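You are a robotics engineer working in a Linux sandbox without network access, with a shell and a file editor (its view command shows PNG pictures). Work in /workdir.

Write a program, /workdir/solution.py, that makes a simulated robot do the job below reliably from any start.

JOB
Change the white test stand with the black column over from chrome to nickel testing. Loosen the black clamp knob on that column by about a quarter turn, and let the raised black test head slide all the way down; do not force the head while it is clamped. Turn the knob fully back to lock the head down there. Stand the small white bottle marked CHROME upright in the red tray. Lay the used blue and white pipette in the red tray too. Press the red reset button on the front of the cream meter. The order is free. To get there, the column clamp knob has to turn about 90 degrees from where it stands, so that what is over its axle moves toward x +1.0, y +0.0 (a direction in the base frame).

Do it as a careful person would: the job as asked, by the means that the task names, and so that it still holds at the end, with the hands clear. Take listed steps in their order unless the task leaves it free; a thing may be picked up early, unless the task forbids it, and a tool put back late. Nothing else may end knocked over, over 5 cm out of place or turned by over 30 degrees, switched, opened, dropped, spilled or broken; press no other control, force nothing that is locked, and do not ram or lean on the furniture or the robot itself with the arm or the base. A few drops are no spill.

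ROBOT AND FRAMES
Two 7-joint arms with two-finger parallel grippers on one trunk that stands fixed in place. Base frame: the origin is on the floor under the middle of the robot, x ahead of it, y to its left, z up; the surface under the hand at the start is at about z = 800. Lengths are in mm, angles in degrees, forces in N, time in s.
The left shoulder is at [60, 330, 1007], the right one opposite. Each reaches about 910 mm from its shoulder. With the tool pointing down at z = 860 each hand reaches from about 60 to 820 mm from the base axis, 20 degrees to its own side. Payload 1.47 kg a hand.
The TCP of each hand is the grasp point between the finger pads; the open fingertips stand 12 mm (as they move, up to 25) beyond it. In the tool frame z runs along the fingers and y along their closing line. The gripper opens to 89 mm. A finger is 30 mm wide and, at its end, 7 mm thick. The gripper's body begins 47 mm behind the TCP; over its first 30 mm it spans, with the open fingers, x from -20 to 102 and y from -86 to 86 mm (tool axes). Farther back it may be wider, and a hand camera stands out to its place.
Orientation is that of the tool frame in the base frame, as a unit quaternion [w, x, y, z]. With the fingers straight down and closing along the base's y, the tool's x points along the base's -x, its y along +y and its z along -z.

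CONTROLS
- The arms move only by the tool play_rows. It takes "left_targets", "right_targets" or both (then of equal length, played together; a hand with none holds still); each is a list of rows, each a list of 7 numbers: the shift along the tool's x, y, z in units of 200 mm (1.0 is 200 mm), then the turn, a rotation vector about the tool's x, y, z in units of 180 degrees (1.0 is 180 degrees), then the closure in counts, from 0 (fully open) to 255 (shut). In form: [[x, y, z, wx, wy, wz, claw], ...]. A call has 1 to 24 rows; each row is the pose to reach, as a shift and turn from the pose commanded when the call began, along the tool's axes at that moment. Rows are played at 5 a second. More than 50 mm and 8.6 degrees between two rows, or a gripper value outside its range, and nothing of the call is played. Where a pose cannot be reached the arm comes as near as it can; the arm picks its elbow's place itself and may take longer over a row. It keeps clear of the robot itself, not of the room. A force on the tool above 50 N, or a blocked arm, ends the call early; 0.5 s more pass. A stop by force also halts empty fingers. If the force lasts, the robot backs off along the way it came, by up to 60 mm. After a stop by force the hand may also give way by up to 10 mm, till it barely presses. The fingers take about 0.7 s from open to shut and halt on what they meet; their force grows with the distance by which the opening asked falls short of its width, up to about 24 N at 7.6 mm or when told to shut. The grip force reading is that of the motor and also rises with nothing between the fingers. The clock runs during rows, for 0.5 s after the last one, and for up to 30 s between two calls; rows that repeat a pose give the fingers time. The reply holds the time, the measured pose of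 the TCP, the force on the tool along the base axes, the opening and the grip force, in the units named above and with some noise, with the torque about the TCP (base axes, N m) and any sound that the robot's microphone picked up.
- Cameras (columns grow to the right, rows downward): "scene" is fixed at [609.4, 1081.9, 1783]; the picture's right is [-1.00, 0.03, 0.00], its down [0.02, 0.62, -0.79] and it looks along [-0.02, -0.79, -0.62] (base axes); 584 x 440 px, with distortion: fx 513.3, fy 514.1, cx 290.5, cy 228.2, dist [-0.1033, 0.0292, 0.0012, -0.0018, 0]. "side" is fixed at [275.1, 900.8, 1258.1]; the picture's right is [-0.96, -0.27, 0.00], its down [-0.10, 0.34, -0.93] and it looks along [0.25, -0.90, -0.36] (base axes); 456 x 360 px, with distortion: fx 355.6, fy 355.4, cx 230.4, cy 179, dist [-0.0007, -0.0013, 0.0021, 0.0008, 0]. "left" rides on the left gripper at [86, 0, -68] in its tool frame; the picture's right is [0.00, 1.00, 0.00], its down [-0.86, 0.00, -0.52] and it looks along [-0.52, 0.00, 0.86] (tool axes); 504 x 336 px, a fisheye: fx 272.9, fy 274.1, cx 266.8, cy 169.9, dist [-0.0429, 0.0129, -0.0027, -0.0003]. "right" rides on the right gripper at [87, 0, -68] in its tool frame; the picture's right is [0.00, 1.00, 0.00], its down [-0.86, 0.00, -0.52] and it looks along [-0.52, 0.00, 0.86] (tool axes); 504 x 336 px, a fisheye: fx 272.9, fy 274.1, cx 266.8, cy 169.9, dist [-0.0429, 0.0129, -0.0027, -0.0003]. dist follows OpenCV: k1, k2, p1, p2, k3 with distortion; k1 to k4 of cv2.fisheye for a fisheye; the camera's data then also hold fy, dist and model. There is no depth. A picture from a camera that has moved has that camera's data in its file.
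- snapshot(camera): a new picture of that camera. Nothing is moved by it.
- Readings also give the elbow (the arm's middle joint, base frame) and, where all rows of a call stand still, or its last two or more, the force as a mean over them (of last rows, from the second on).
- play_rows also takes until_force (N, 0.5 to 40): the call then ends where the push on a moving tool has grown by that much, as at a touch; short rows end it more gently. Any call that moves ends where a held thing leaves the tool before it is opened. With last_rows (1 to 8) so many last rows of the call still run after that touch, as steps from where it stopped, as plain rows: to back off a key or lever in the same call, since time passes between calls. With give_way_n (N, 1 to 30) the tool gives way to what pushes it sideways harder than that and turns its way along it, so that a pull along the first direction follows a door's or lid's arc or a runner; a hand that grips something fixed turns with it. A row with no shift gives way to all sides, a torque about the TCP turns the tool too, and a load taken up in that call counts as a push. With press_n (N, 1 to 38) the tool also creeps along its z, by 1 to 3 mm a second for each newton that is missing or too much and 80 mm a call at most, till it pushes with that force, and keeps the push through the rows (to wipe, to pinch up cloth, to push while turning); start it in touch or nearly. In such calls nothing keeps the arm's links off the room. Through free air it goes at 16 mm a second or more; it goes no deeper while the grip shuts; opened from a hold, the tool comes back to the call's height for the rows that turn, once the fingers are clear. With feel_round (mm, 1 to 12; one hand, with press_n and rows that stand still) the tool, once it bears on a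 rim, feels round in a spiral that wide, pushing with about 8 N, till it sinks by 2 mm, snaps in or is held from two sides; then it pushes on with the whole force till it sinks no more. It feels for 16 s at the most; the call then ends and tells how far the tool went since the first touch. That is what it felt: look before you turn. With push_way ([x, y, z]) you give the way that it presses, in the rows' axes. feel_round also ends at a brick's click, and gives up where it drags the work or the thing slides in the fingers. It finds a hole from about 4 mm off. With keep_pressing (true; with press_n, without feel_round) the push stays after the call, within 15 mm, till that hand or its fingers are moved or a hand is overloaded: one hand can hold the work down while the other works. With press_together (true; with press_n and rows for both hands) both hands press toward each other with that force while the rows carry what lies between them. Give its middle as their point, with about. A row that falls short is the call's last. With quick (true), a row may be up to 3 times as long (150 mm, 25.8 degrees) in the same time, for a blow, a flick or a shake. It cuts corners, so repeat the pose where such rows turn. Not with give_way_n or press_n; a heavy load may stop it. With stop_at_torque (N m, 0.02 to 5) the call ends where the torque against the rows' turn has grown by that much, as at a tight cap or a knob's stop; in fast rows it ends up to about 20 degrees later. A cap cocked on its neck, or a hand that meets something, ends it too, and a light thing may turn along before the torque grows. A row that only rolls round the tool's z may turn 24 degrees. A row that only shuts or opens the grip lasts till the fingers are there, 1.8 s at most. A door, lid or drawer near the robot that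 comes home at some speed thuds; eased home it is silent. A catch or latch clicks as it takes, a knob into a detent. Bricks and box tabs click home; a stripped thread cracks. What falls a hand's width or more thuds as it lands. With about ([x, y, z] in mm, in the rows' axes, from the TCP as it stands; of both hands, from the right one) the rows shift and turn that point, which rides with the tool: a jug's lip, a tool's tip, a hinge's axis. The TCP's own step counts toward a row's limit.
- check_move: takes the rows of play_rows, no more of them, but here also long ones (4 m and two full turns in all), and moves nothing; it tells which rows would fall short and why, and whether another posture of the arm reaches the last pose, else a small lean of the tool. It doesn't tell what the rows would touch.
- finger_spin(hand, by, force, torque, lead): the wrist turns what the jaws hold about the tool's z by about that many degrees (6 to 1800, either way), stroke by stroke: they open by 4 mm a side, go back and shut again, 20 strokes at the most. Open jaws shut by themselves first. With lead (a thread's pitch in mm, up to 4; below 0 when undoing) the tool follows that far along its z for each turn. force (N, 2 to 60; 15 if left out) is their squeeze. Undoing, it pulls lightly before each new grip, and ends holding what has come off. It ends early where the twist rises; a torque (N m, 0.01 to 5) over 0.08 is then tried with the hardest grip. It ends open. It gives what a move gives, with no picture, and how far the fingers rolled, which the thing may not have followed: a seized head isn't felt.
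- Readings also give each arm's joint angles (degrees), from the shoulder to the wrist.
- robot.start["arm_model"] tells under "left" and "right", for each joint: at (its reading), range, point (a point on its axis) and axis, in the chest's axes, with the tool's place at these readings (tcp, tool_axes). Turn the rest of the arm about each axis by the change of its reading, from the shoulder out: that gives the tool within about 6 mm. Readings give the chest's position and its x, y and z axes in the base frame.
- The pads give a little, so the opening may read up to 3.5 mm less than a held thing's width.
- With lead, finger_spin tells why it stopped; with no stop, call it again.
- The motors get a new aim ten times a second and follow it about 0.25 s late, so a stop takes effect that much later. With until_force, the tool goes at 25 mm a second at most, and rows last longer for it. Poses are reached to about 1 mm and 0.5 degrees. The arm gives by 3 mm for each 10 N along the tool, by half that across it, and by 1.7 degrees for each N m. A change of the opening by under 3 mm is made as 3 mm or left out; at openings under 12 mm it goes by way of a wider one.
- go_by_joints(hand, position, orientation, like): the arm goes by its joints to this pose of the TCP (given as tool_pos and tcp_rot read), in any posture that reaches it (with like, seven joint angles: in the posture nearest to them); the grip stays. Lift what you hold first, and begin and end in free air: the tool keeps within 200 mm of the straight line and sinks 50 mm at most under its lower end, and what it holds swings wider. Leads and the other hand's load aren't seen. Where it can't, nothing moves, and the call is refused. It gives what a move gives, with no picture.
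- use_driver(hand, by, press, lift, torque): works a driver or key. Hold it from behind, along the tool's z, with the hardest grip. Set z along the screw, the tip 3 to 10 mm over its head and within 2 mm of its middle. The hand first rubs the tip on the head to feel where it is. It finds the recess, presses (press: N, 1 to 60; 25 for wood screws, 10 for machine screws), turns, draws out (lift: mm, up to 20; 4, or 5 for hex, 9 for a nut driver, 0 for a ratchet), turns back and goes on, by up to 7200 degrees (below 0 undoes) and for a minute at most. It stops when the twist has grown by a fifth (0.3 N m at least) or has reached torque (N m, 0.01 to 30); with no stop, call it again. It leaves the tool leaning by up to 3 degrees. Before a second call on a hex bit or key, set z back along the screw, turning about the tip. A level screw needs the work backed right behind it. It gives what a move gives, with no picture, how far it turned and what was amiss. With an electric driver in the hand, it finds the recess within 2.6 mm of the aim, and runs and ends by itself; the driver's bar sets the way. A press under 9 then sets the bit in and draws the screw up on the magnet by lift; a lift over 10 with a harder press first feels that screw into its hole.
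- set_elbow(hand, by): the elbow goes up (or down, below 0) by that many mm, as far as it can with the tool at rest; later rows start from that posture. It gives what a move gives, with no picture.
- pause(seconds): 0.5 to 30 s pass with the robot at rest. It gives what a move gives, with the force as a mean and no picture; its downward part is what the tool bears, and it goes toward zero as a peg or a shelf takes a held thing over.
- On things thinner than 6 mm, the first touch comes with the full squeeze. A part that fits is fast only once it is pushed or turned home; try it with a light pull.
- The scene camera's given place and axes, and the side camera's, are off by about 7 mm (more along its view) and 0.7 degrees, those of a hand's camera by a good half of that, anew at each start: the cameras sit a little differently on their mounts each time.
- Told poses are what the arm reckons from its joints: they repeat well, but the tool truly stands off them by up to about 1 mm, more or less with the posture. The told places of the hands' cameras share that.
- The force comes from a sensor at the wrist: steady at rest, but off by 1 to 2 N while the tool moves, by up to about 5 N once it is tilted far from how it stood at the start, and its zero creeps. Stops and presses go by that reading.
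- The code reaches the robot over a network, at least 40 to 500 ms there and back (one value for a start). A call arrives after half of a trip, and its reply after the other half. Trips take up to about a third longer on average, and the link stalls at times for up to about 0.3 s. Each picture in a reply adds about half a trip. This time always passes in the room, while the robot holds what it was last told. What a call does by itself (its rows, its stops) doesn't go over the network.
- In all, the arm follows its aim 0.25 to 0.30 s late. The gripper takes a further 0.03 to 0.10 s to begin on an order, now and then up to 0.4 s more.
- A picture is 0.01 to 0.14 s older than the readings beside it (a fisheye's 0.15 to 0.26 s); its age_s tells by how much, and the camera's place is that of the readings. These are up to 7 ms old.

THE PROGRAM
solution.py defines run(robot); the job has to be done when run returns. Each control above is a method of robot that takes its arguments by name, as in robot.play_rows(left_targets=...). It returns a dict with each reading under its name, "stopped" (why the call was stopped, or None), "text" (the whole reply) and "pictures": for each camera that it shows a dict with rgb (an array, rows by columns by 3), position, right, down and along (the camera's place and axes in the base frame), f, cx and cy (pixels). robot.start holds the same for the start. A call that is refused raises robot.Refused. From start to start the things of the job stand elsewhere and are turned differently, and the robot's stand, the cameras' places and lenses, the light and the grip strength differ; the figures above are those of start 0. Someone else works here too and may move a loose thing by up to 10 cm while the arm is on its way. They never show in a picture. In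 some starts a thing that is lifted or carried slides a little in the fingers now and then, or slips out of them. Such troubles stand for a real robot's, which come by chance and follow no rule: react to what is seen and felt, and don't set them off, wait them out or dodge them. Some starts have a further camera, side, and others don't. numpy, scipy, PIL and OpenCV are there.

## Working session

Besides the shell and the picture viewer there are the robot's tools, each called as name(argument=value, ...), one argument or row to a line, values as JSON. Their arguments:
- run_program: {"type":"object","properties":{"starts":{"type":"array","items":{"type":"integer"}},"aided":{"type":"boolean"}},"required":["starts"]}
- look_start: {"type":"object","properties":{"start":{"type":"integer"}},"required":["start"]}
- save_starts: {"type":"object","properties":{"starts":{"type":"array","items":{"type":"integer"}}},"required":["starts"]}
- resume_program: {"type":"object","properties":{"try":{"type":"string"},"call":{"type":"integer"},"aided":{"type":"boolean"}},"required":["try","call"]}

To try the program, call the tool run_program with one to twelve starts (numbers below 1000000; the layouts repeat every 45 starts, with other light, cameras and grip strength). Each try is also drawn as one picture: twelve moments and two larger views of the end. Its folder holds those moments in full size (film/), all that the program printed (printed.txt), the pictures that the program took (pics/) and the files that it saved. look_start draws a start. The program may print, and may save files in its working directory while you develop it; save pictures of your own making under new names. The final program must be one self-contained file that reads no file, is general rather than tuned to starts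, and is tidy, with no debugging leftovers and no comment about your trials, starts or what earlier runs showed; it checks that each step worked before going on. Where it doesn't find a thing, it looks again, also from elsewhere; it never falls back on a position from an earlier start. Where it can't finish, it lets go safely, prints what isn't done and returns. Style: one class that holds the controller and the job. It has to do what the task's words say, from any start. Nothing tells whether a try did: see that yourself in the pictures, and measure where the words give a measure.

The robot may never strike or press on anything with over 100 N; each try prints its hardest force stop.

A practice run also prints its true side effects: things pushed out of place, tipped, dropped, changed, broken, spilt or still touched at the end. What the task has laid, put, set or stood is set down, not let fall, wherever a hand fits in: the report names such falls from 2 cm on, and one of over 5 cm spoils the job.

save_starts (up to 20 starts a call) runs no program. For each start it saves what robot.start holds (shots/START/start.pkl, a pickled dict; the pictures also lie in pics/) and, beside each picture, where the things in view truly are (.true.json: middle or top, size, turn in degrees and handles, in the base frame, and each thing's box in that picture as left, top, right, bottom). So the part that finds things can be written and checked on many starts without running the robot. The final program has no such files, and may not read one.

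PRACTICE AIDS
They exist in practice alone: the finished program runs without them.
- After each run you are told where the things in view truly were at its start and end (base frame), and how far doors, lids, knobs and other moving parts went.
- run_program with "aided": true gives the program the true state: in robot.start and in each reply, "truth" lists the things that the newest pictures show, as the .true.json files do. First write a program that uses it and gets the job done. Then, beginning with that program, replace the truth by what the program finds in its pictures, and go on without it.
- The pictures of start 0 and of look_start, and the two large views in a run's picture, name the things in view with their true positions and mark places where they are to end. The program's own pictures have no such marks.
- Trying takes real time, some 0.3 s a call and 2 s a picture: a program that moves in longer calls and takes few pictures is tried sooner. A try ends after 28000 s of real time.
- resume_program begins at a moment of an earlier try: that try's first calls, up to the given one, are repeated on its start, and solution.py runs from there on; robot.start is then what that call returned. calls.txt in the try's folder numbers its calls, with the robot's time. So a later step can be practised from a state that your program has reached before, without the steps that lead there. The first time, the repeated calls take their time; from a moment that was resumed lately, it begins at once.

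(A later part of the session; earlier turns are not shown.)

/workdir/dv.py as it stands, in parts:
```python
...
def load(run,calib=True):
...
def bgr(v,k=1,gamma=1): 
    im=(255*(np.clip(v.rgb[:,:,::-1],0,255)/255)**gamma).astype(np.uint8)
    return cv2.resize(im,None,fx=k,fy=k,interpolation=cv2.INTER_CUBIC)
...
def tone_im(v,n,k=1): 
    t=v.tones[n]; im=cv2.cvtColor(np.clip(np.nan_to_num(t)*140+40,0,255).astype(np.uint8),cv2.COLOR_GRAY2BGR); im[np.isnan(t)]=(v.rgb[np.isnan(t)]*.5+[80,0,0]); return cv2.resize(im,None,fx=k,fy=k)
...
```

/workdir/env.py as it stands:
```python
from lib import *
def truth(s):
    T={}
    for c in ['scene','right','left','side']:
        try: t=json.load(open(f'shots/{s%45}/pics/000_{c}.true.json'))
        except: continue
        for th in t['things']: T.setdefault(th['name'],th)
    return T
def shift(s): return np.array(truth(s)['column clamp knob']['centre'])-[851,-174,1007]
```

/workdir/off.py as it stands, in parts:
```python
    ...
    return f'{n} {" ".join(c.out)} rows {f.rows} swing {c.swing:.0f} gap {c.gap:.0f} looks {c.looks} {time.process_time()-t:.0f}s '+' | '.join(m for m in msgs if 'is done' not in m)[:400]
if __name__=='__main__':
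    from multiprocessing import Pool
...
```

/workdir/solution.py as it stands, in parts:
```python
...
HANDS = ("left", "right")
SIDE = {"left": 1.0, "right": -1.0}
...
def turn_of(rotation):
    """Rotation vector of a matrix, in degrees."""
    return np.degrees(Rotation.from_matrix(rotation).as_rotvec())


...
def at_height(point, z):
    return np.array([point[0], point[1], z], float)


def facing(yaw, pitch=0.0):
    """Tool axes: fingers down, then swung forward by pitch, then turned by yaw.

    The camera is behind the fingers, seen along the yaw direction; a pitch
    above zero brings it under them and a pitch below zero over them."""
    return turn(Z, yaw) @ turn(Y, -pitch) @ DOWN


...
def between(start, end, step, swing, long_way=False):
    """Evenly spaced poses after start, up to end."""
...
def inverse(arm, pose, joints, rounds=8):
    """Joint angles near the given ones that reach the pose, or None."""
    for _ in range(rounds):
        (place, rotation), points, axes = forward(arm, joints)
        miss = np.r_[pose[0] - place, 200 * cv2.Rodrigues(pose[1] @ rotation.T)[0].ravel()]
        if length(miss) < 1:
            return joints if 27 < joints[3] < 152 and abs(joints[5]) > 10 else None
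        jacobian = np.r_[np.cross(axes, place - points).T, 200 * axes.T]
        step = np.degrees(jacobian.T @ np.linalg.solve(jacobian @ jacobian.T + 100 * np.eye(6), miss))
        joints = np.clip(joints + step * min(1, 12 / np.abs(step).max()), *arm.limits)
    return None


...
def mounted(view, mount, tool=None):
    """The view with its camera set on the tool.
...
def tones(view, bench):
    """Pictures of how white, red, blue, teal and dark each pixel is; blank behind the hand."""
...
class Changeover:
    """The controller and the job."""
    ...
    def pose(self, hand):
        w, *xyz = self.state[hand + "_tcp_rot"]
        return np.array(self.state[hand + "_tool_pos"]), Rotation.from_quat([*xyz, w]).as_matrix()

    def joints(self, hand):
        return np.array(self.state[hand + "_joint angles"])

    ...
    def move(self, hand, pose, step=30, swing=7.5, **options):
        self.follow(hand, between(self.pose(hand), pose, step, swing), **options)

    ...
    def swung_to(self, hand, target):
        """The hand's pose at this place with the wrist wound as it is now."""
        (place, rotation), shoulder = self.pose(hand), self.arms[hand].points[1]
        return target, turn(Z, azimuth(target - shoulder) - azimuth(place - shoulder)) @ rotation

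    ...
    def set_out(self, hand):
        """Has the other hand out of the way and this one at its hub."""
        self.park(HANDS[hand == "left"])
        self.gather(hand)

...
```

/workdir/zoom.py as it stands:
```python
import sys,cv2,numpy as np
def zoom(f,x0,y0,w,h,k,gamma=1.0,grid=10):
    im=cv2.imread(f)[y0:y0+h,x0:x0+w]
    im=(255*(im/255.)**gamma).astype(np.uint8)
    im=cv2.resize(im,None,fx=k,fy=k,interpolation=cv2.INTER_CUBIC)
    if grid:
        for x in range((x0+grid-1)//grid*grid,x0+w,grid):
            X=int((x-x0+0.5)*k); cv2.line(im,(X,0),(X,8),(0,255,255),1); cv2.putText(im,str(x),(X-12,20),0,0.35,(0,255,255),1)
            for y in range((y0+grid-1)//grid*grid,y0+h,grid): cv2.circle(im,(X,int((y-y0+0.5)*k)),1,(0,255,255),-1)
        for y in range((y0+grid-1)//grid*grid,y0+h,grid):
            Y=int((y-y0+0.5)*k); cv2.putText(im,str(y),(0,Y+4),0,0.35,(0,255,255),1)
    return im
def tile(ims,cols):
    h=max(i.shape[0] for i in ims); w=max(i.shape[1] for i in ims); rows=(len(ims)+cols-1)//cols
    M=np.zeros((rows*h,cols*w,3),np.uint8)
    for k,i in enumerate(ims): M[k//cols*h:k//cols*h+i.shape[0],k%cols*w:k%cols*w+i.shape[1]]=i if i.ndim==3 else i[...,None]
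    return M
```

View /workdir/runs/013_start45/film.png

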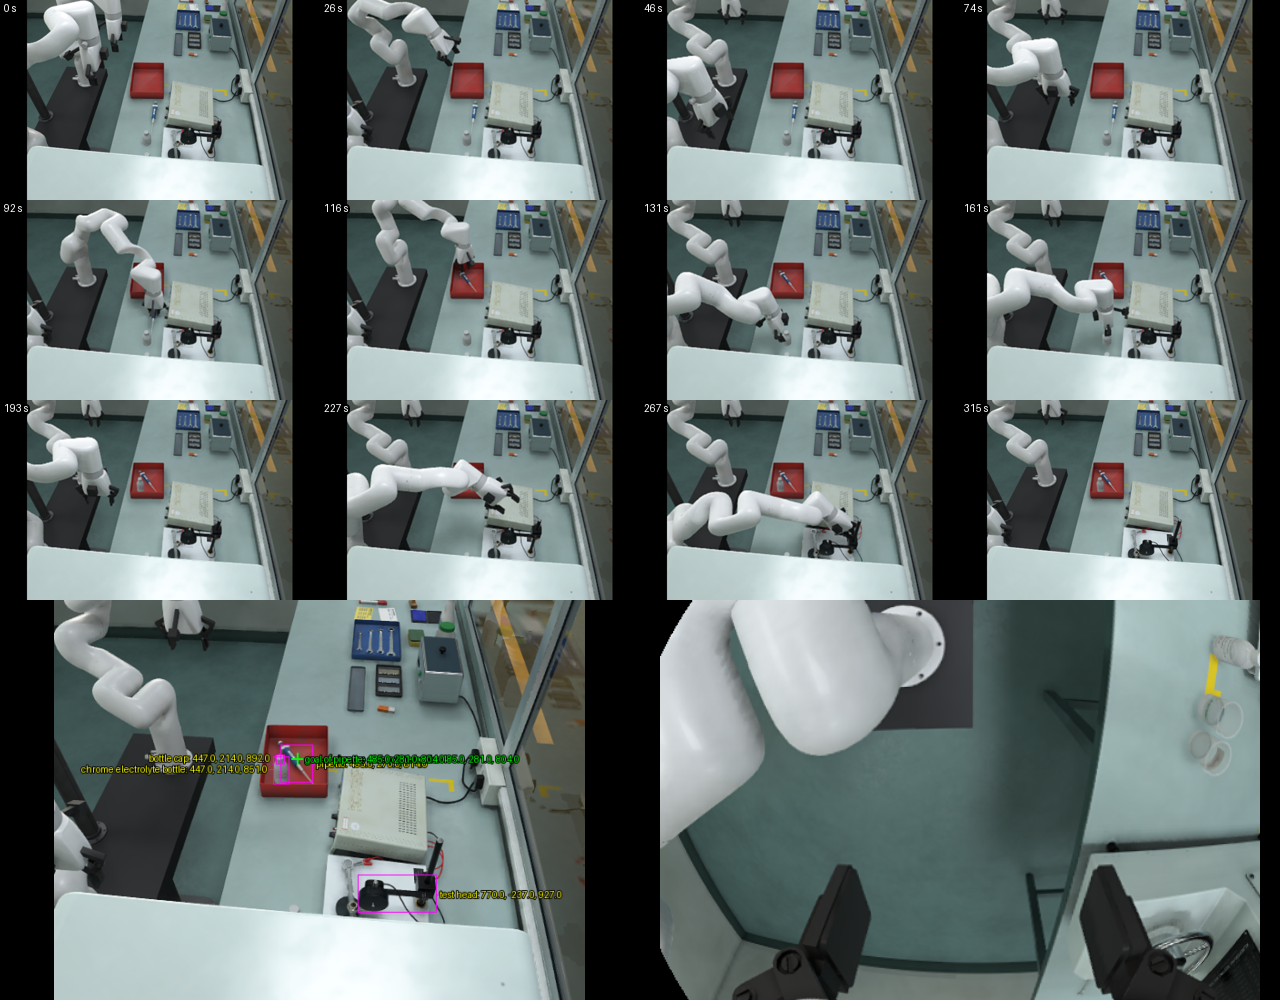

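```bash
cd /workdir; cut -c1-210 runs/013_start46/events.txt | grep -v 'play follow' | sed 's/stopped in row//; s/  */ /g' | tail -n +8
```

```text
 60.3 1.0 look 7 right work/get_ready/survey [ 441.5 -59.9 1096.7]
 64.2 1.1 look 8 right work/get_ready/survey [ 441.2 -340.4 1096.4]
 fit STAND n9 [851.1 -77.3 800. -1.3] q0.50
 fit STAND n9 [851.1 -77.3 800. -1.3] q0.50
 fit METER n9 [628.7 93.2 800. -1.7] q0.44
 fit METER n9 [630. 139.5 800. -1.1] q0.34
 fit METER n9 [630.6 71. 800. -0.4] q0.33
 fit TRAY n9 [465.3 289.3 800. 90.2] q0.69
 fit TRAY n9 [498.3 253.5 800. 0.1] q0.30
 fit PIPETTE n9 [517.3 -76.7 800. 0.8] q0.72
 fit PIPETTE n9 [457.4 -78.6 800. 4. ] q0.22
 fit PIPETTE n9 [479.6 -45.1 800. 106.7] q0.17
 fit BOTTLE n9 [ 689.5 -372.3 800. 0. ] q0.85
 fit BOTTLE n9 [ 552.4 -180.1 800. 0. ] q0.73
 fit BOTTLE n9 [336.1 274.9 800. 0. ] q0.07
 fit BOTTLE n9 [336.9 229. 800. 0. ] q0.10
 fit BOTTLE n9 [ 689.5 -372.3 800. 0. ] q0.85
 fit BOTTLE n9 [348.6 356.7 800. 0. ] q0.09
 fit BOTTLE n9 [335.9 304.9 800. 0. ] q0.10
 fit BOTTLE n9 [237.4 91.8 800. 0. ] q0.12
 fit BOTTLE n9 [ 552.4 -180.1 800. 0. ] q0.73
 fit BOTTLE n9 [336.1 274.9 800. 0. ] q0.07
 fit BOTTLE n9 [336.9 229. 800. 0. ] q0.10
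 fit BOTTLE n9 [348.6 356.7 800. 0. ] q0.09
 fit BOTTLE n9 [335.9 304.9 800. 0. ] q0.10
 fit BOTTLE n9 [237.4 91.8 800. 0. ] q0.12
 89.3 11.7 play grip l 1 [ 359.3 199.3 1150.3] F [-0.2 -0.1 0.2] w 33.6 
 93.8 11.8 look 9 left work/put_pipette_away/put_away/carry/pick/locate [518. -75.7 914.4]
 fit PIPETTE n1 [511.5 -75.9 800. 0.4] q0.70
 99.5 11.8 play feel l 15 [511.5 -76.1 826.9] F [-0.1 0.4 0.1] w 33.6 
 101.1 11.8 play grip l 1 [511.5 -76.1 827.2] F [-0.2 0.4 0.2] w 20.8 
 108.8 11.9 look 10 left work/put_pipette_away/put_away/carry/put/locate [448.8 316.3 917.9]
 fit TRAY n1 [463.2 291.5 800. 90.1] q0.65
 113.0 11.9 play feel l 14 [448.6 315.7 851.7] F [-0.4 0.2 -0.6] w 20.8 
 116.8 11.9 play feel l 20 [449.2 315.5 831.3] F [-0.5 0.4 0.1] w 20.8 15 (left hand): the force on the tool changed by as much as was asked; the commanded pose now l 
 118.3 11.9 play grip l 1 [449.3 315.5 831.3] F [-0.3 0.2 0. ] w 33.6 
 120.7 12.0 look 11 left work/put_pipette_away/put_away/carry/put/locate [448.7 316.9 917.8]
 fit PIPETTE n1 [445.8 321.2 804. 122.2] q0.67
 143.3 12.1 look 12 right work/put_bottle_away/read_labels/read_from [ 539.3 -181.3 898.3]
 fit BOTTLE n1 [ 552.3 -180.6 800. 0. ] q0.57
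 label ('nickel', np.float64(174.61053157509002))
 150.2 12.2 play grip r 1 [ 360.3 -199.8 1150.5] F [ 0.5 -0.4 -0.2] w 70.1 
 155.0 12.3 look 13 right work/put_bottle_away/put_away/carry/pick/locate [ 689.7 -373.5 940. ]
 fit BOTTLE n1 [ 688.3 -372.9 800. 0. ] q0.70
 160.5 12.3 play feel r 14 [ 688.1 -372.5 854.8] F [ 0.6 -0.3 -0.3] w 70.1 
 162.2 12.3 play grip r 1 [ 688.1 -372.4 855. ] F [ 0.7 -0.3 -0.3] w 44.5 
 174.4 12.8 look 14 right work/put_bottle_away/put_away/carry/put/locate [430.7 211.4 942.6]
 fit TRAY n1 [465.1 287.4 800. 91.3] q0.50
 178.3 12.8 play feel r 13 [431.8 211.2 878.5] F [ 0.7 -0.4 -1.3] w 44.5 
 182.4 12.9 play feel r 20 [432. 211.6 858.9] F [ 0.9 -0.6 0. ] w 44.5 17 (right hand): the force on the tool changed by as much as was asked; the commanded pose now 
 184.0 12.9 play grip r 1 [432. 211.7 858.9] F [ 0.8 -0.8 -0.1] w 69.6 
 186.3 12.9 look 15 right work/put_bottle_away/put_away/carry/put/locate [430.6 210.7 942.8]
 fit BOTTLE n1 [431.8 211.7 804. 80. ] q0.93
 193.0 12.9 play grip r 1 [ 359.4 -199.2 1150.3] F [ 0.6 -0.7 -0.3] w 88.8 
 197.6 13.0 look 16 right work/press_reset [540.5 94.7 921.1]
 199.5 13.0 look 17 right work/press_reset [553.7 95.3 891. ]
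 fit BUTTON n2 [621.7 92.6 860. -1.7] q0.68
 201.8 13.1 play grip r 1 [553.6 95.3 891.1] F [ 1.1 0.5 -0.5] w 0.0 
 205.6 13.1 play press_reset r 1 [592.2 94.1 872.1] F [ 1. 0.3 -0.2] w 0.0 
 206.9 13.1 play press_reset r 1 [593.5 93.5 871.9] F [ 0.8 0.4 -0.5] w 0.0 
 208.3 13.1 play press_reset r 1 [594.3 93.8 871.9] F [ 1. 0.3 -0.2] w 0.0 
 209.7 13.1 play press_reset r 1 [594.3 93.8 871.9] F [ 1.1 0.3 -0.2] w 0.0 
 211.0 13.1 play press_reset r 1 [595.9 93.2 872.1] F [ 0.8 0.4 -0.4] w 0.0 
 212.4 13.1 play press_reset r 1 [596.3 93.6 872. ] F [-0.3 -0.1 -0.2] w 0.0 
 213.7 13.1 play press_reset r 1 [597.3 93.7 872.1] F [-0.7 -0.4 -0.2] w 0.0 
 215.1 13.1 play press_reset r 1 [597.8 93.6 872.1] F [-1. 1.1 -0.3] w 0.0 ['heard: click']
 220.7 13.1 play grip r 1 [538.2 96.2 940.2] F [ 1.1 0.2 -0.5] w 88.3 
 230.5 13.2 look 18 right work/change_head/find_knob [ 723.1 -38.9 1097.3]
 233.0 13.2 look 19 right work/change_head/find_knob [ 798.9 -57.2 1050.3]
 235.7 13.2 look 20 right work/change_head/find_knob [ 783.2 -56.3 1007.1]
 fit HEAD n3 [ 851.1 -73.4 1006.8 -0.2] q0.83
 238.2 13.6 play grip r 1 [ 783.3 -56.3 1007.3] F [ 0.8 1. -1. ] w 40.0 
 243.9 13.6 play grip r 1 [ 841.1 -64.8 1007.3] F [ 0.9 1.3 -0.4] w 23.2 
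 248.0 13.6 play turn_knob r 15 [ 844.2 -64.9 1014.6] F [2.3 0.3 2. ] w 23.2 
 249.6 13.6 play grip r 1 [ 844.1 -64.9 1013.4] F [ 1. 0.5 -0.4] w 40.3 k45 
 254.3 13.6 play grip r 1 [ 842.1 -63.8 1007.3] F [ 0.8 1.4 -0.6] w 22.4 k45 
 258.5 13.6 play turn_knob r 15 [ 844.8 -64.1 1012. ] F [-0.9 0.9 -5.2] w 22.4 k45 
 262.4 13.7 play feel r 15 [ 844.7 -63.8 1003.2] F [-0.5 0.4 -4.4] w 22.4 k90 
 267.0 13.7 play feel r 18 [844.6 -63.7 933.7] F [-0.2 0.8 -4.2] w 22.4 k90 
 271.6 13.7 play feel r 22 [844.7 -63.6 919.9] F [ 1.7 0.9 -0.7] w 22.4 k90 20 (right hand): the force on the tool changed by as much as was asked; the commanded pose now 
 278.6 13.7 play turn_knob r 22 [842.1 -63.2 916.5] F [ 0.6 0.7 -1.4] w 22.4 k90 
 280.1 13.7 play grip r 1 [842.2 -63.3 916.5] F [ 0.8 0.9 -1.2] w 40.0 k58 
 284.2 13.7 play grip r 1 [843.7 -64.5 922.4] F [-0.6 0.2 -0.8] w 22.7 k58 
 289.8 13.7 play turn_knob r 22 [840.6 -64.3 917. ] F [-2. -0.3 -1.3] w 22.7 k58 
 291.6 13.7 play grip r 1 [841.5 -64.8 918.4] F [ 0.8 0.8 -1.1] w 40.0 k25 
 295.9 13.7 play grip r 1 [843.7 -64.5 922.8] F [-0.8 0.1 -0.9] w 22.7 k25 
 302.2 13.7 play turn_knob r 22 [840.1 -64. 917. ] F [-1.8 0.7 -1.3] w 22.7 k25 
 303.8 13.7 play grip r 1 [841.3 -64.5 919.2] F [ 1.1 1. -1.3] w 40.0 k-8 
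 308.1 13.8 play grip r 1 [844.3 -64.2 922.4] F [-1.4 0. -1.3] w 22.4 k-8 
 315.1 13.8 play turn_knob r 22 [841. -64. 917.4] F [-0.9 0.9 -1.3] w 22.7 k-8 23 (right hand): the torque grew by the amount asked; the commanded pose is now the measured on 
 316.5 13.8 play turn_knob r 1 [840.8 -64. 917.1] F [ 1.2 1.7 -1.5] w 22.7 k-39 
 318.0 13.8 play grip r 1 [840.8 -63.9 916.9] F [ 0.7 0.8 -1.5] w 40.0 k-41 
 322.3 13.8 play grip r 1 [798.5 -53.7 961. ] F [ 1. 0.7 -1.3] w 88.8 k-41 
 323.7 13.8 look 21 right work/change_head/find_knob [798.5 -53.7 961. ]
 326.2 13.8 look 22 right work/change_head/find_knob [ 730.8 -38.2 1017.9]
 fit HEAD n2 [851.3 -72.5 914.2 0.1] q0.78
 332.7 14.1 play grip l 1 [ 170.6 400.5 1149.6] F [-0.6 1.2 -0.8] w 88.8 k-41 
```

```bash
cd /workdir && cat > x_grip.py <<'E'


np.set_printoptions(precision=0, suppress=True, linewidth=200)
def run(robot):
    c = Changeover(robot); h = 'right'
    for k in HANDS: c.move(k, c.swung_to(k, np.array([270, 250 * SIDE[k], 1180])))
    c.set_out(h)
    for (x, y, z), yaw, tilt in [((x, y, z), yaw, t) for x, y, z in ((330, -330, 828), (289, -393, 855), (260, -330, 855), (230, -330, 855), (230, -330, 940)) for yaw, t in ((-90, 0), (-170, 0), (-170, 15))] + [((498, -544, 855), -200, 30), ((450, -330, 855), -180, 30), ((420, -330, 855), -180, 40)]:
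        p, R = c.pose(h); T = np.array([x, y, z], float), facing(yaw, -tilt); q = c.joints(h); poses = []
        for a, b in ((c.pose(h), (at_height(T[0], 1000), T[1])), ((at_height(T[0], 1000), T[1]), T)): poses += between(a, b, 30, 7.5)
        for P in poses: q = q if q is None else inverse(c.arms[h], P, q, 9)
        rows = [np.r_[R.T @ (P[0] - p) / 200, turn_of(R.T @ P[1]) / 180].tolist() + [0] for P in ((at_height(T[0], 1000), T[1]), T)]
        r = robot.check_move(right_targets=rows); print(x, y, z, yaw, tilt, q, r['text'][:150])
E
cat src/[a-d]*.py x_grip.py | sed 's/joints if 27 </joints if rounds > 8 or 27 </' > solution.py
cat > lg.py <<'E'
from dv import *
def log(run):
    D=pickle.load(open(glob.glob(f'runs/*{run}/log.pkl')[-1] if '_' in str(run) else sorted(glob.glob(f'runs/*_start{run}/log.pkl'))[-1],'rb')); V=[]
    for d in D['views']:
        v=SimpleNamespace(**d); v.rgb=v.rgb.astype(np.float32); v=mounted(v,D['mounts'][v.hand]); v.tones=tones(v,D['bench'][v.hand]); V.append(v)
    return V
if __name__=='__main__':
    ims=[]
    for a in sys.argv[1:]:
        r,ks=a.split(':'); V=log(r)
        for k in ks.split(','):
            i=int(k.rstrip('wrbtd')); v=V[i]; t={x[0]:x for x in v.tones}.get(k[-1])
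            im=tone_im(v,t) if t else bgr(v); cv2.putText(im,f'{r}:{i} '+v.tag.split('/',2)[-1][-40:],(3,14),0,.45,(0,255,255),1); ims.append(im)
    cv2.imwrite('v/a.png',tile(ims,3))
E
python3 lg.py 46:9,10,11,13,14,15 45:9,10,11
```

```text
(no output)
```

run_program(
  starts=[0],
  aided=true,
)

```text
start 0: the program ran to its end; ended at 24 s after 25 calls; force stops 0; side effects: none; picture: runs/014_start0/film.png
truly, at the start (base frame, mm): column clamp knob middle [851.0, -174.0, 1007.0], turned to 0.0 degrees (shut 0.0, open 180.0); test head middle [770.0, -237.0, 1019.0], slid to 90.0 (shut 0.0, open 100.0); chrome electrolyte bottle middle [533.0, -157.0, 847.0], turned 48.0 degrees; reject tray top [485.0, 281.0, 804.0], turned 95.0 degrees; pipette middle [550.0, -11.0, 810.0], turned 89.0 degrees; bottle cap middle [533.0, -157.0, 888.0], turned 48.0 degrees; bottle cap middle [552.0, -280.0, 888.0], turned -123.0 degrees; nickel electrolyte bottle middle [552.0, -280.0, 847.0], turned -123.0 degrees; balance knob middle [624.0, -33.0, 865.0], turned to 0.0 degrees (shut -120.0, open 120.0); test cell middle [713.0, -254.0, 971.0], slid to -2.0 (shut -2.0, open 4.0); end point knob middle [625.0, 31.0, 863.0], turned to 0.0 degrees (shut -60.0, open 60.0); right tilt foot middle [627.0, -43.0, 819.0], turned to -0.0 degrees (shut 0.0, open 95.0)
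truly, at the end (base frame, mm): column clamp knob middle [851.0, -174.0, 1007.0], turned to 0.0 degrees (shut 0.0, open 180.0); test head middle [770.0, -237.0, 1019.0], slid to 90.0 (shut 0.0, open 100.0); chrome electrolyte bottle middle [533.0, -157.0, 847.0], turned 48.0 degrees; reject tray top [485.0, 281.0, 804.0], turned 95.0 degrees; pipette middle [550.0, -11.0, 810.0], turned 89.0 degrees; reset button middle [624.0, -7.0, 860.0], slid to -0.0 (shut 0.0, open 2.0); bottle cap middle [533.0, -157.0, 888.0], turned 48.0 degrees; bottle cap middle [552.0, -280.0, 888.0], turned -123.0 degrees; nickel electrolyte bottle middle [552.0, -280.0, 847.0], turned -123.0 degrees; test cell middle [713.0, -254.0, 971.0], slid to -2.0 (shut -2.0, open 4.0); water beaker middle [540.0, -384.0, 831.0], turned -138.0 degrees; balance knob middle [624.0, -33.0, 865.0], turned to 0.0 degrees (shut -120.0, open 120.0); spanner middle [682.0, -229.0, 856.0], turned -82.0 degrees; rubber pad middle [675.0, -238.0, 845.0], turned -90.0 degrees; waste beaker middle [535.0, -446.0, 831.0], turned -140.0 degrees
truly, parts that move: column clamp knob turns from 0 (shut) to 180 (open) degrees: 0 at the start, 0 to 0 on the way, 0 at the end; test head slides from 0 (shut) to 100 (open) mm: 90 at the start, 90 to 90 on the way, 90 at the end; balance knob turns from -120 (shut) to 120 (open) degrees: 0 at the start, 0 to 0 on the way, 0 at the end; test cell slides from -2 (shut) to 4 (open) mm: -2 at the start, -2 to -2 on the way, -2 at the end; end point knob turns from -60 (shut) to 60 (open) degrees: 0 at the start, 0 to 0 on the way, 0 at the end; right tilt foot turns from 0 (shut) to 95 (open) degrees: -0 at the start, -0 to -0 on the way, -0 at the end; pipette plunger slides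 from 0 (shut) to 15 (open) mm: -0 at the start, -0 to -0 on the way, -0 at the end; left tilt foot turns from 0 (shut) to 95 (open) degrees: -0 at the start, -0 to -0 on the way, -0 at the end
330 -330 828 -90 0 [ 17. -27. -19. 167. -14.  40. -80.] every row is in reach
330 -330 828 -170 0 [ -1. -26.   1. 167.   1.  39. -10.] every row is in reach
330 -330 828 -170 15 None every row is in reach
289 -393 855 -90 0 [ 10. -45. -30. 170. -25.  54. -86.] every row is in reach
289 -393 855 -170 0 [ -7. -41. -10. 171.  -8.  50. -19.] every row is in reach
289 -393 855 -170 15 None every row is in reach
260 -330 855 -90 0 None every row is in reach
260 -330 855 -170 0 None every row is in reach
260 -330 855 -170 15 None right hand would fall short: row 2 (row 2: joint 2, 4 at its end (1 is at the shoulder); short by 10.0 mm and 0.0 degrees; another posture of the arm 
230 -330 855 -90 0 None every row is in reach
230 -330 855 -170 0 None every row is in reach
230 -330 855 -170 15 None right hand would fall short: row 2 (row 2: the arm would meet the robot's body; short by 48.0 mm and 0.0 degrees; another posture of the arm reaches t
230 -330 940 -90 0 [ 16. -71. -12. 167. -12.  83. -77.] every row is in reach
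230 -330 940 -170 0 [ -3. -70.   2. 168.   2.  82. -12.] every row is in reach
230 -330 940 -170 15 None every row is in reach
498 -544 855 -200 30 [ -4.   4. -16. 145.  43.   1. -43.] every row is in reach
450 -330 855 -180 30 [ -1. -14.   3. 168.   9.  -4.  -6.] every row is in reach
420 -330 855 -180 40 None every row is in reach
```

View /workdir/v/a.png

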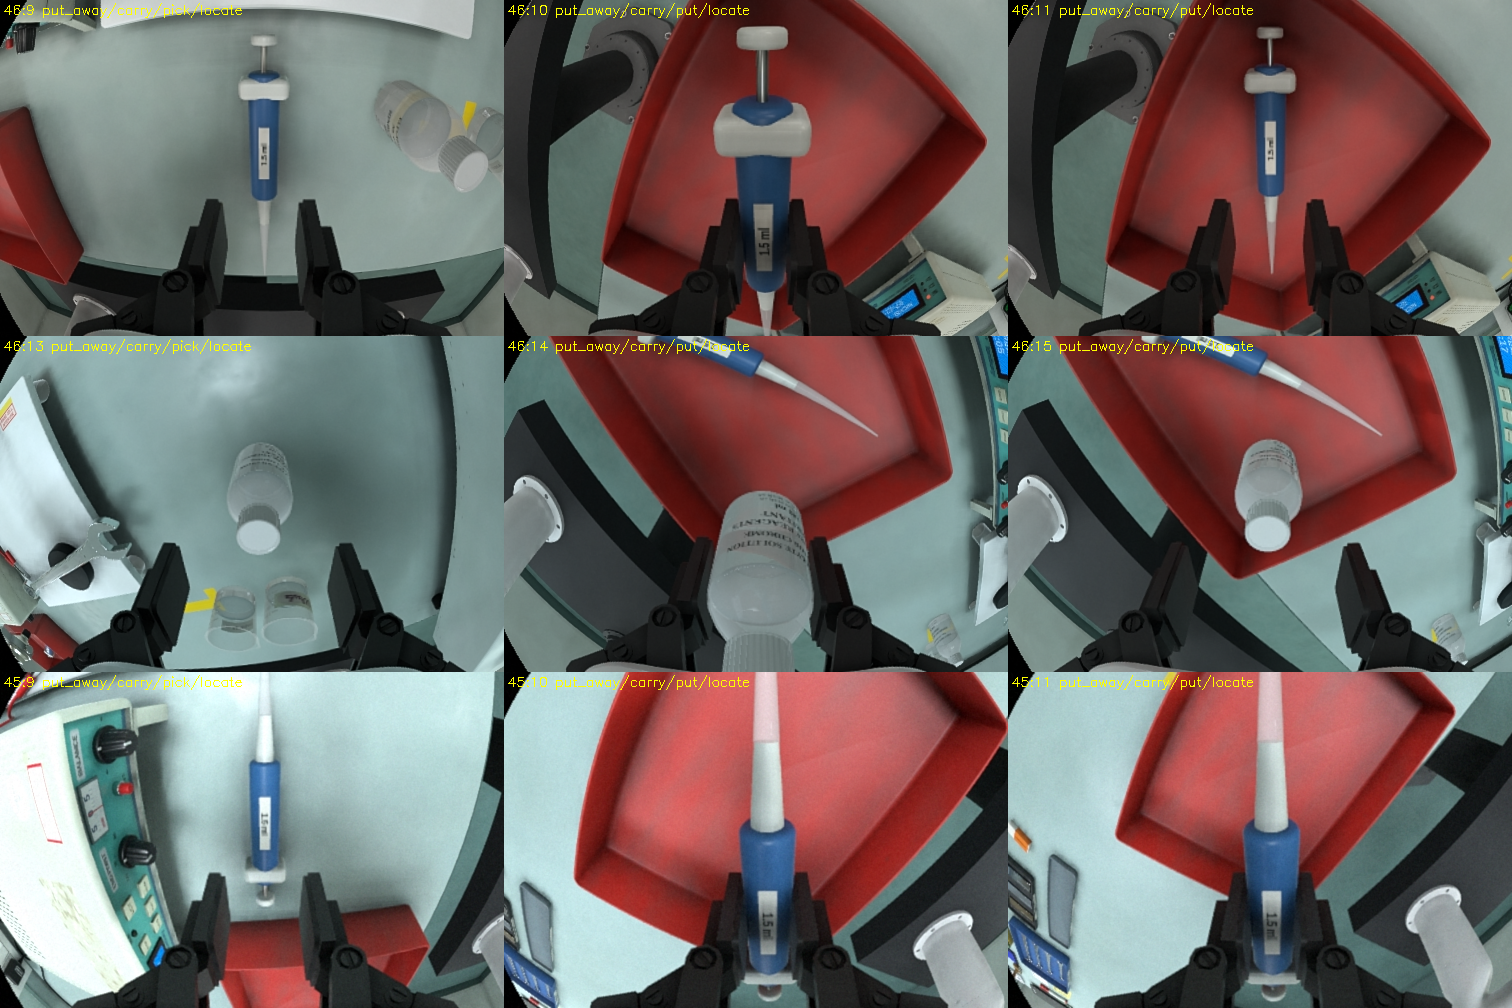

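```bash
cd /workdir && grep -A3 'put/locate' runs/013_start45/events.txt | cut -c1-150 | head -30; grep -c . runs/013_start45/events.txt; grep 'turn_knob\|label\|press_reset' runs/013_start45/events.txt | cut -c1-150; python3 lg.py 45:10r,10,11r 46:14r,15w,13w
```

```text
 100.0  10.3 look 10 left work/put_pipette_away/put_away/carry/put/locate [465.4 306.4 919.8]
        fit TRAY n1 [483.6 276.8 800.   92.8] q0.46
 101.8  10.3   play follow l 3 [465.8 306.7 989.4] F [-0.1 -0.1 -0.8] w 20.9   
 101.8  10.3 look 11 left work/put_pipette_away/put_away/carry/put/locate [465.8 306.7 989.4]
        fit TRAY n1 [484.5 282.7 800.   94. ] q0.54
        fit TRAY n1 [490.2 279.9 800.   25.9] q0.07
        fit TRAY n1 [470.4 274.9 800.   59. ] q0.04
--
 104.2  10.7 look 12 left work/put_pipette_away/put_away/carry/put/locate [466.1 307.9 919.6]
        fit TRAY n1 [483.1 285.  800.   92.9] q0.49
 108.0  10.7   play feel l 14 [466.3 307.9 851.1] F [ 0.  -0.1 -0.7] w 20.9   
 111.9  10.7   play feel l 20 [467.3 308.7 831.6] F [-0.3 -0.3  0.3] w 20.9  stopped in row 16 (left hand): the force on the tool changed by as much a
--
 115.6  10.8 look 13 left work/put_pipette_away/put_away/carry/put/locate [466.1 307.6 919.7]
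        fit PIPETTE n1 [465.3 311.7 804.  126. ] q0.72
 119.2  10.8   play follow l 12 [ 360.5  198.  1149.2] F [ 0.2 -0.1 -0.3] w 33.7   
 122.7  10.8   play follow l 12 [ 169.8  400.1 1149.1] F [ 0.1 -0.2 -0.2] w 33.7   
--
 175.2  12.0 look 17 right work/put_bottle_away/put_away/carry/put/locate [446.7 212.5 944.1]
        fit TRAY n1 [483.7 279.  800.   94.7] q0.51
 179.1  12.1   play feel r 14 [447.1 213.3 879.1] F [ 0.1  0.5 -0.9] w 43.6   
 183.0  12.1   play feel r 20 [447.2 213.9 859.3] F [ 0.1 -0.1  0.4] w 43.6  stopped in row 17 (right hand): the force on the tool changed by as much 
--
 186.9  12.1 look 18 right work/put_bottle_away/put_away/carry/put/locate [446.2 212.2 943.7]
        fit BOTTLE n1 [447.3 214.  804.   20. ] q0.77
 191.8  12.2   play follow r 18 [ 359.1 -199.1 1151.5] F [0.2 0.3 0.1] w 70.0   
 193.2  12.2   play grip r 1 [ 359.1 -199.  1151.5] F [ 0.3  0.3 -0.1] w 88.7   
165
 131.0  10.9 look 14 right work/put_bottle_away/read_labels/read_from [ 518.4 -158.   898.5]
        label (None, None)
 146.5  11.7 look 15 right work/put_bottle_away/read_labels/read_from [ 539.  -284.2  898.8]
        label ('nickel', np.float64(-187.08209177351637))
 197.7  12.2 look 19 right work/press_reset [538.2  -4.8 921.7]
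 199.3  12.3 look 20 right work/press_reset [552.9  -4.7 891.2]
 204.8  12.3   play press_reset r 1 [591.1  -5.6 871. ] F [ 0.3  1.9 -0.3] w 0.0   
 206.1  12.3   play press_reset r 1 [591.9  -5.6 871. ] F [ 0.   1.8 -0.3] w 0.0   
 207.3  12.3   play press_reset r 1 [592.9  -5.4 871. ] F [-0.3  2.3 -0.3] w 0.0   
 208.5  12.3   play press_reset r 1 [594.   -6.3 871.1] F [ 0.1  1.6 -0.5] w 0.0   
 209.8  12.3   play press_reset r 1 [594.7  -6.1 870.9] F [ 0.   2.  -0.3] w 0.0   
 211.0  12.3   play press_reset r 1 [595.9  -6.2 871. ] F [-0.8  1.9 -0.6] w 0.0   
 212.3  12.3   play press_reset r 1 [596.2  -6.1 870.6] F [-1.2  1.5 -0.7] w 0.0   
 213.5  12.3   play press_reset r 1 [596.8  -6.1 870.9] F [-2.1  1.5 -0.5] w 0.0   ['heard: click']
 242.8  12.8   play turn_knob r 15 [ 843.8 -163.7 1014.4] F [-3.4  2.2  0.2] w 23.2   
 252.8  12.8   play turn_knob r 15 [ 843.  -163.  1011.6] F [-1.2  3.4 -5.1] w 22.3 k45  
 272.3  12.9   play turn_knob r 22 [ 840.2 -162.6  917.1] F [ 0.3  8.5 -1.6] w 22.3 k90  
 284.1  12.9   play turn_knob r 22 [ 840.5 -164.4  917.2] F [-2.3  4.8 -1.1] w 22.9 k57  
 294.7  12.9   play turn_knob r 22 [ 839.4 -162.4  918.2] F [ 0.9  5.4 -1.2] w 22.3 k25 stopped in row 21 (right hand): the torque grew by the amount 
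 295.9  12.9   play turn_knob r 1 [ 839.2 -162.4  918. ] F [ 1.6  5.8 -1. ] w 22.3 k-5  
```

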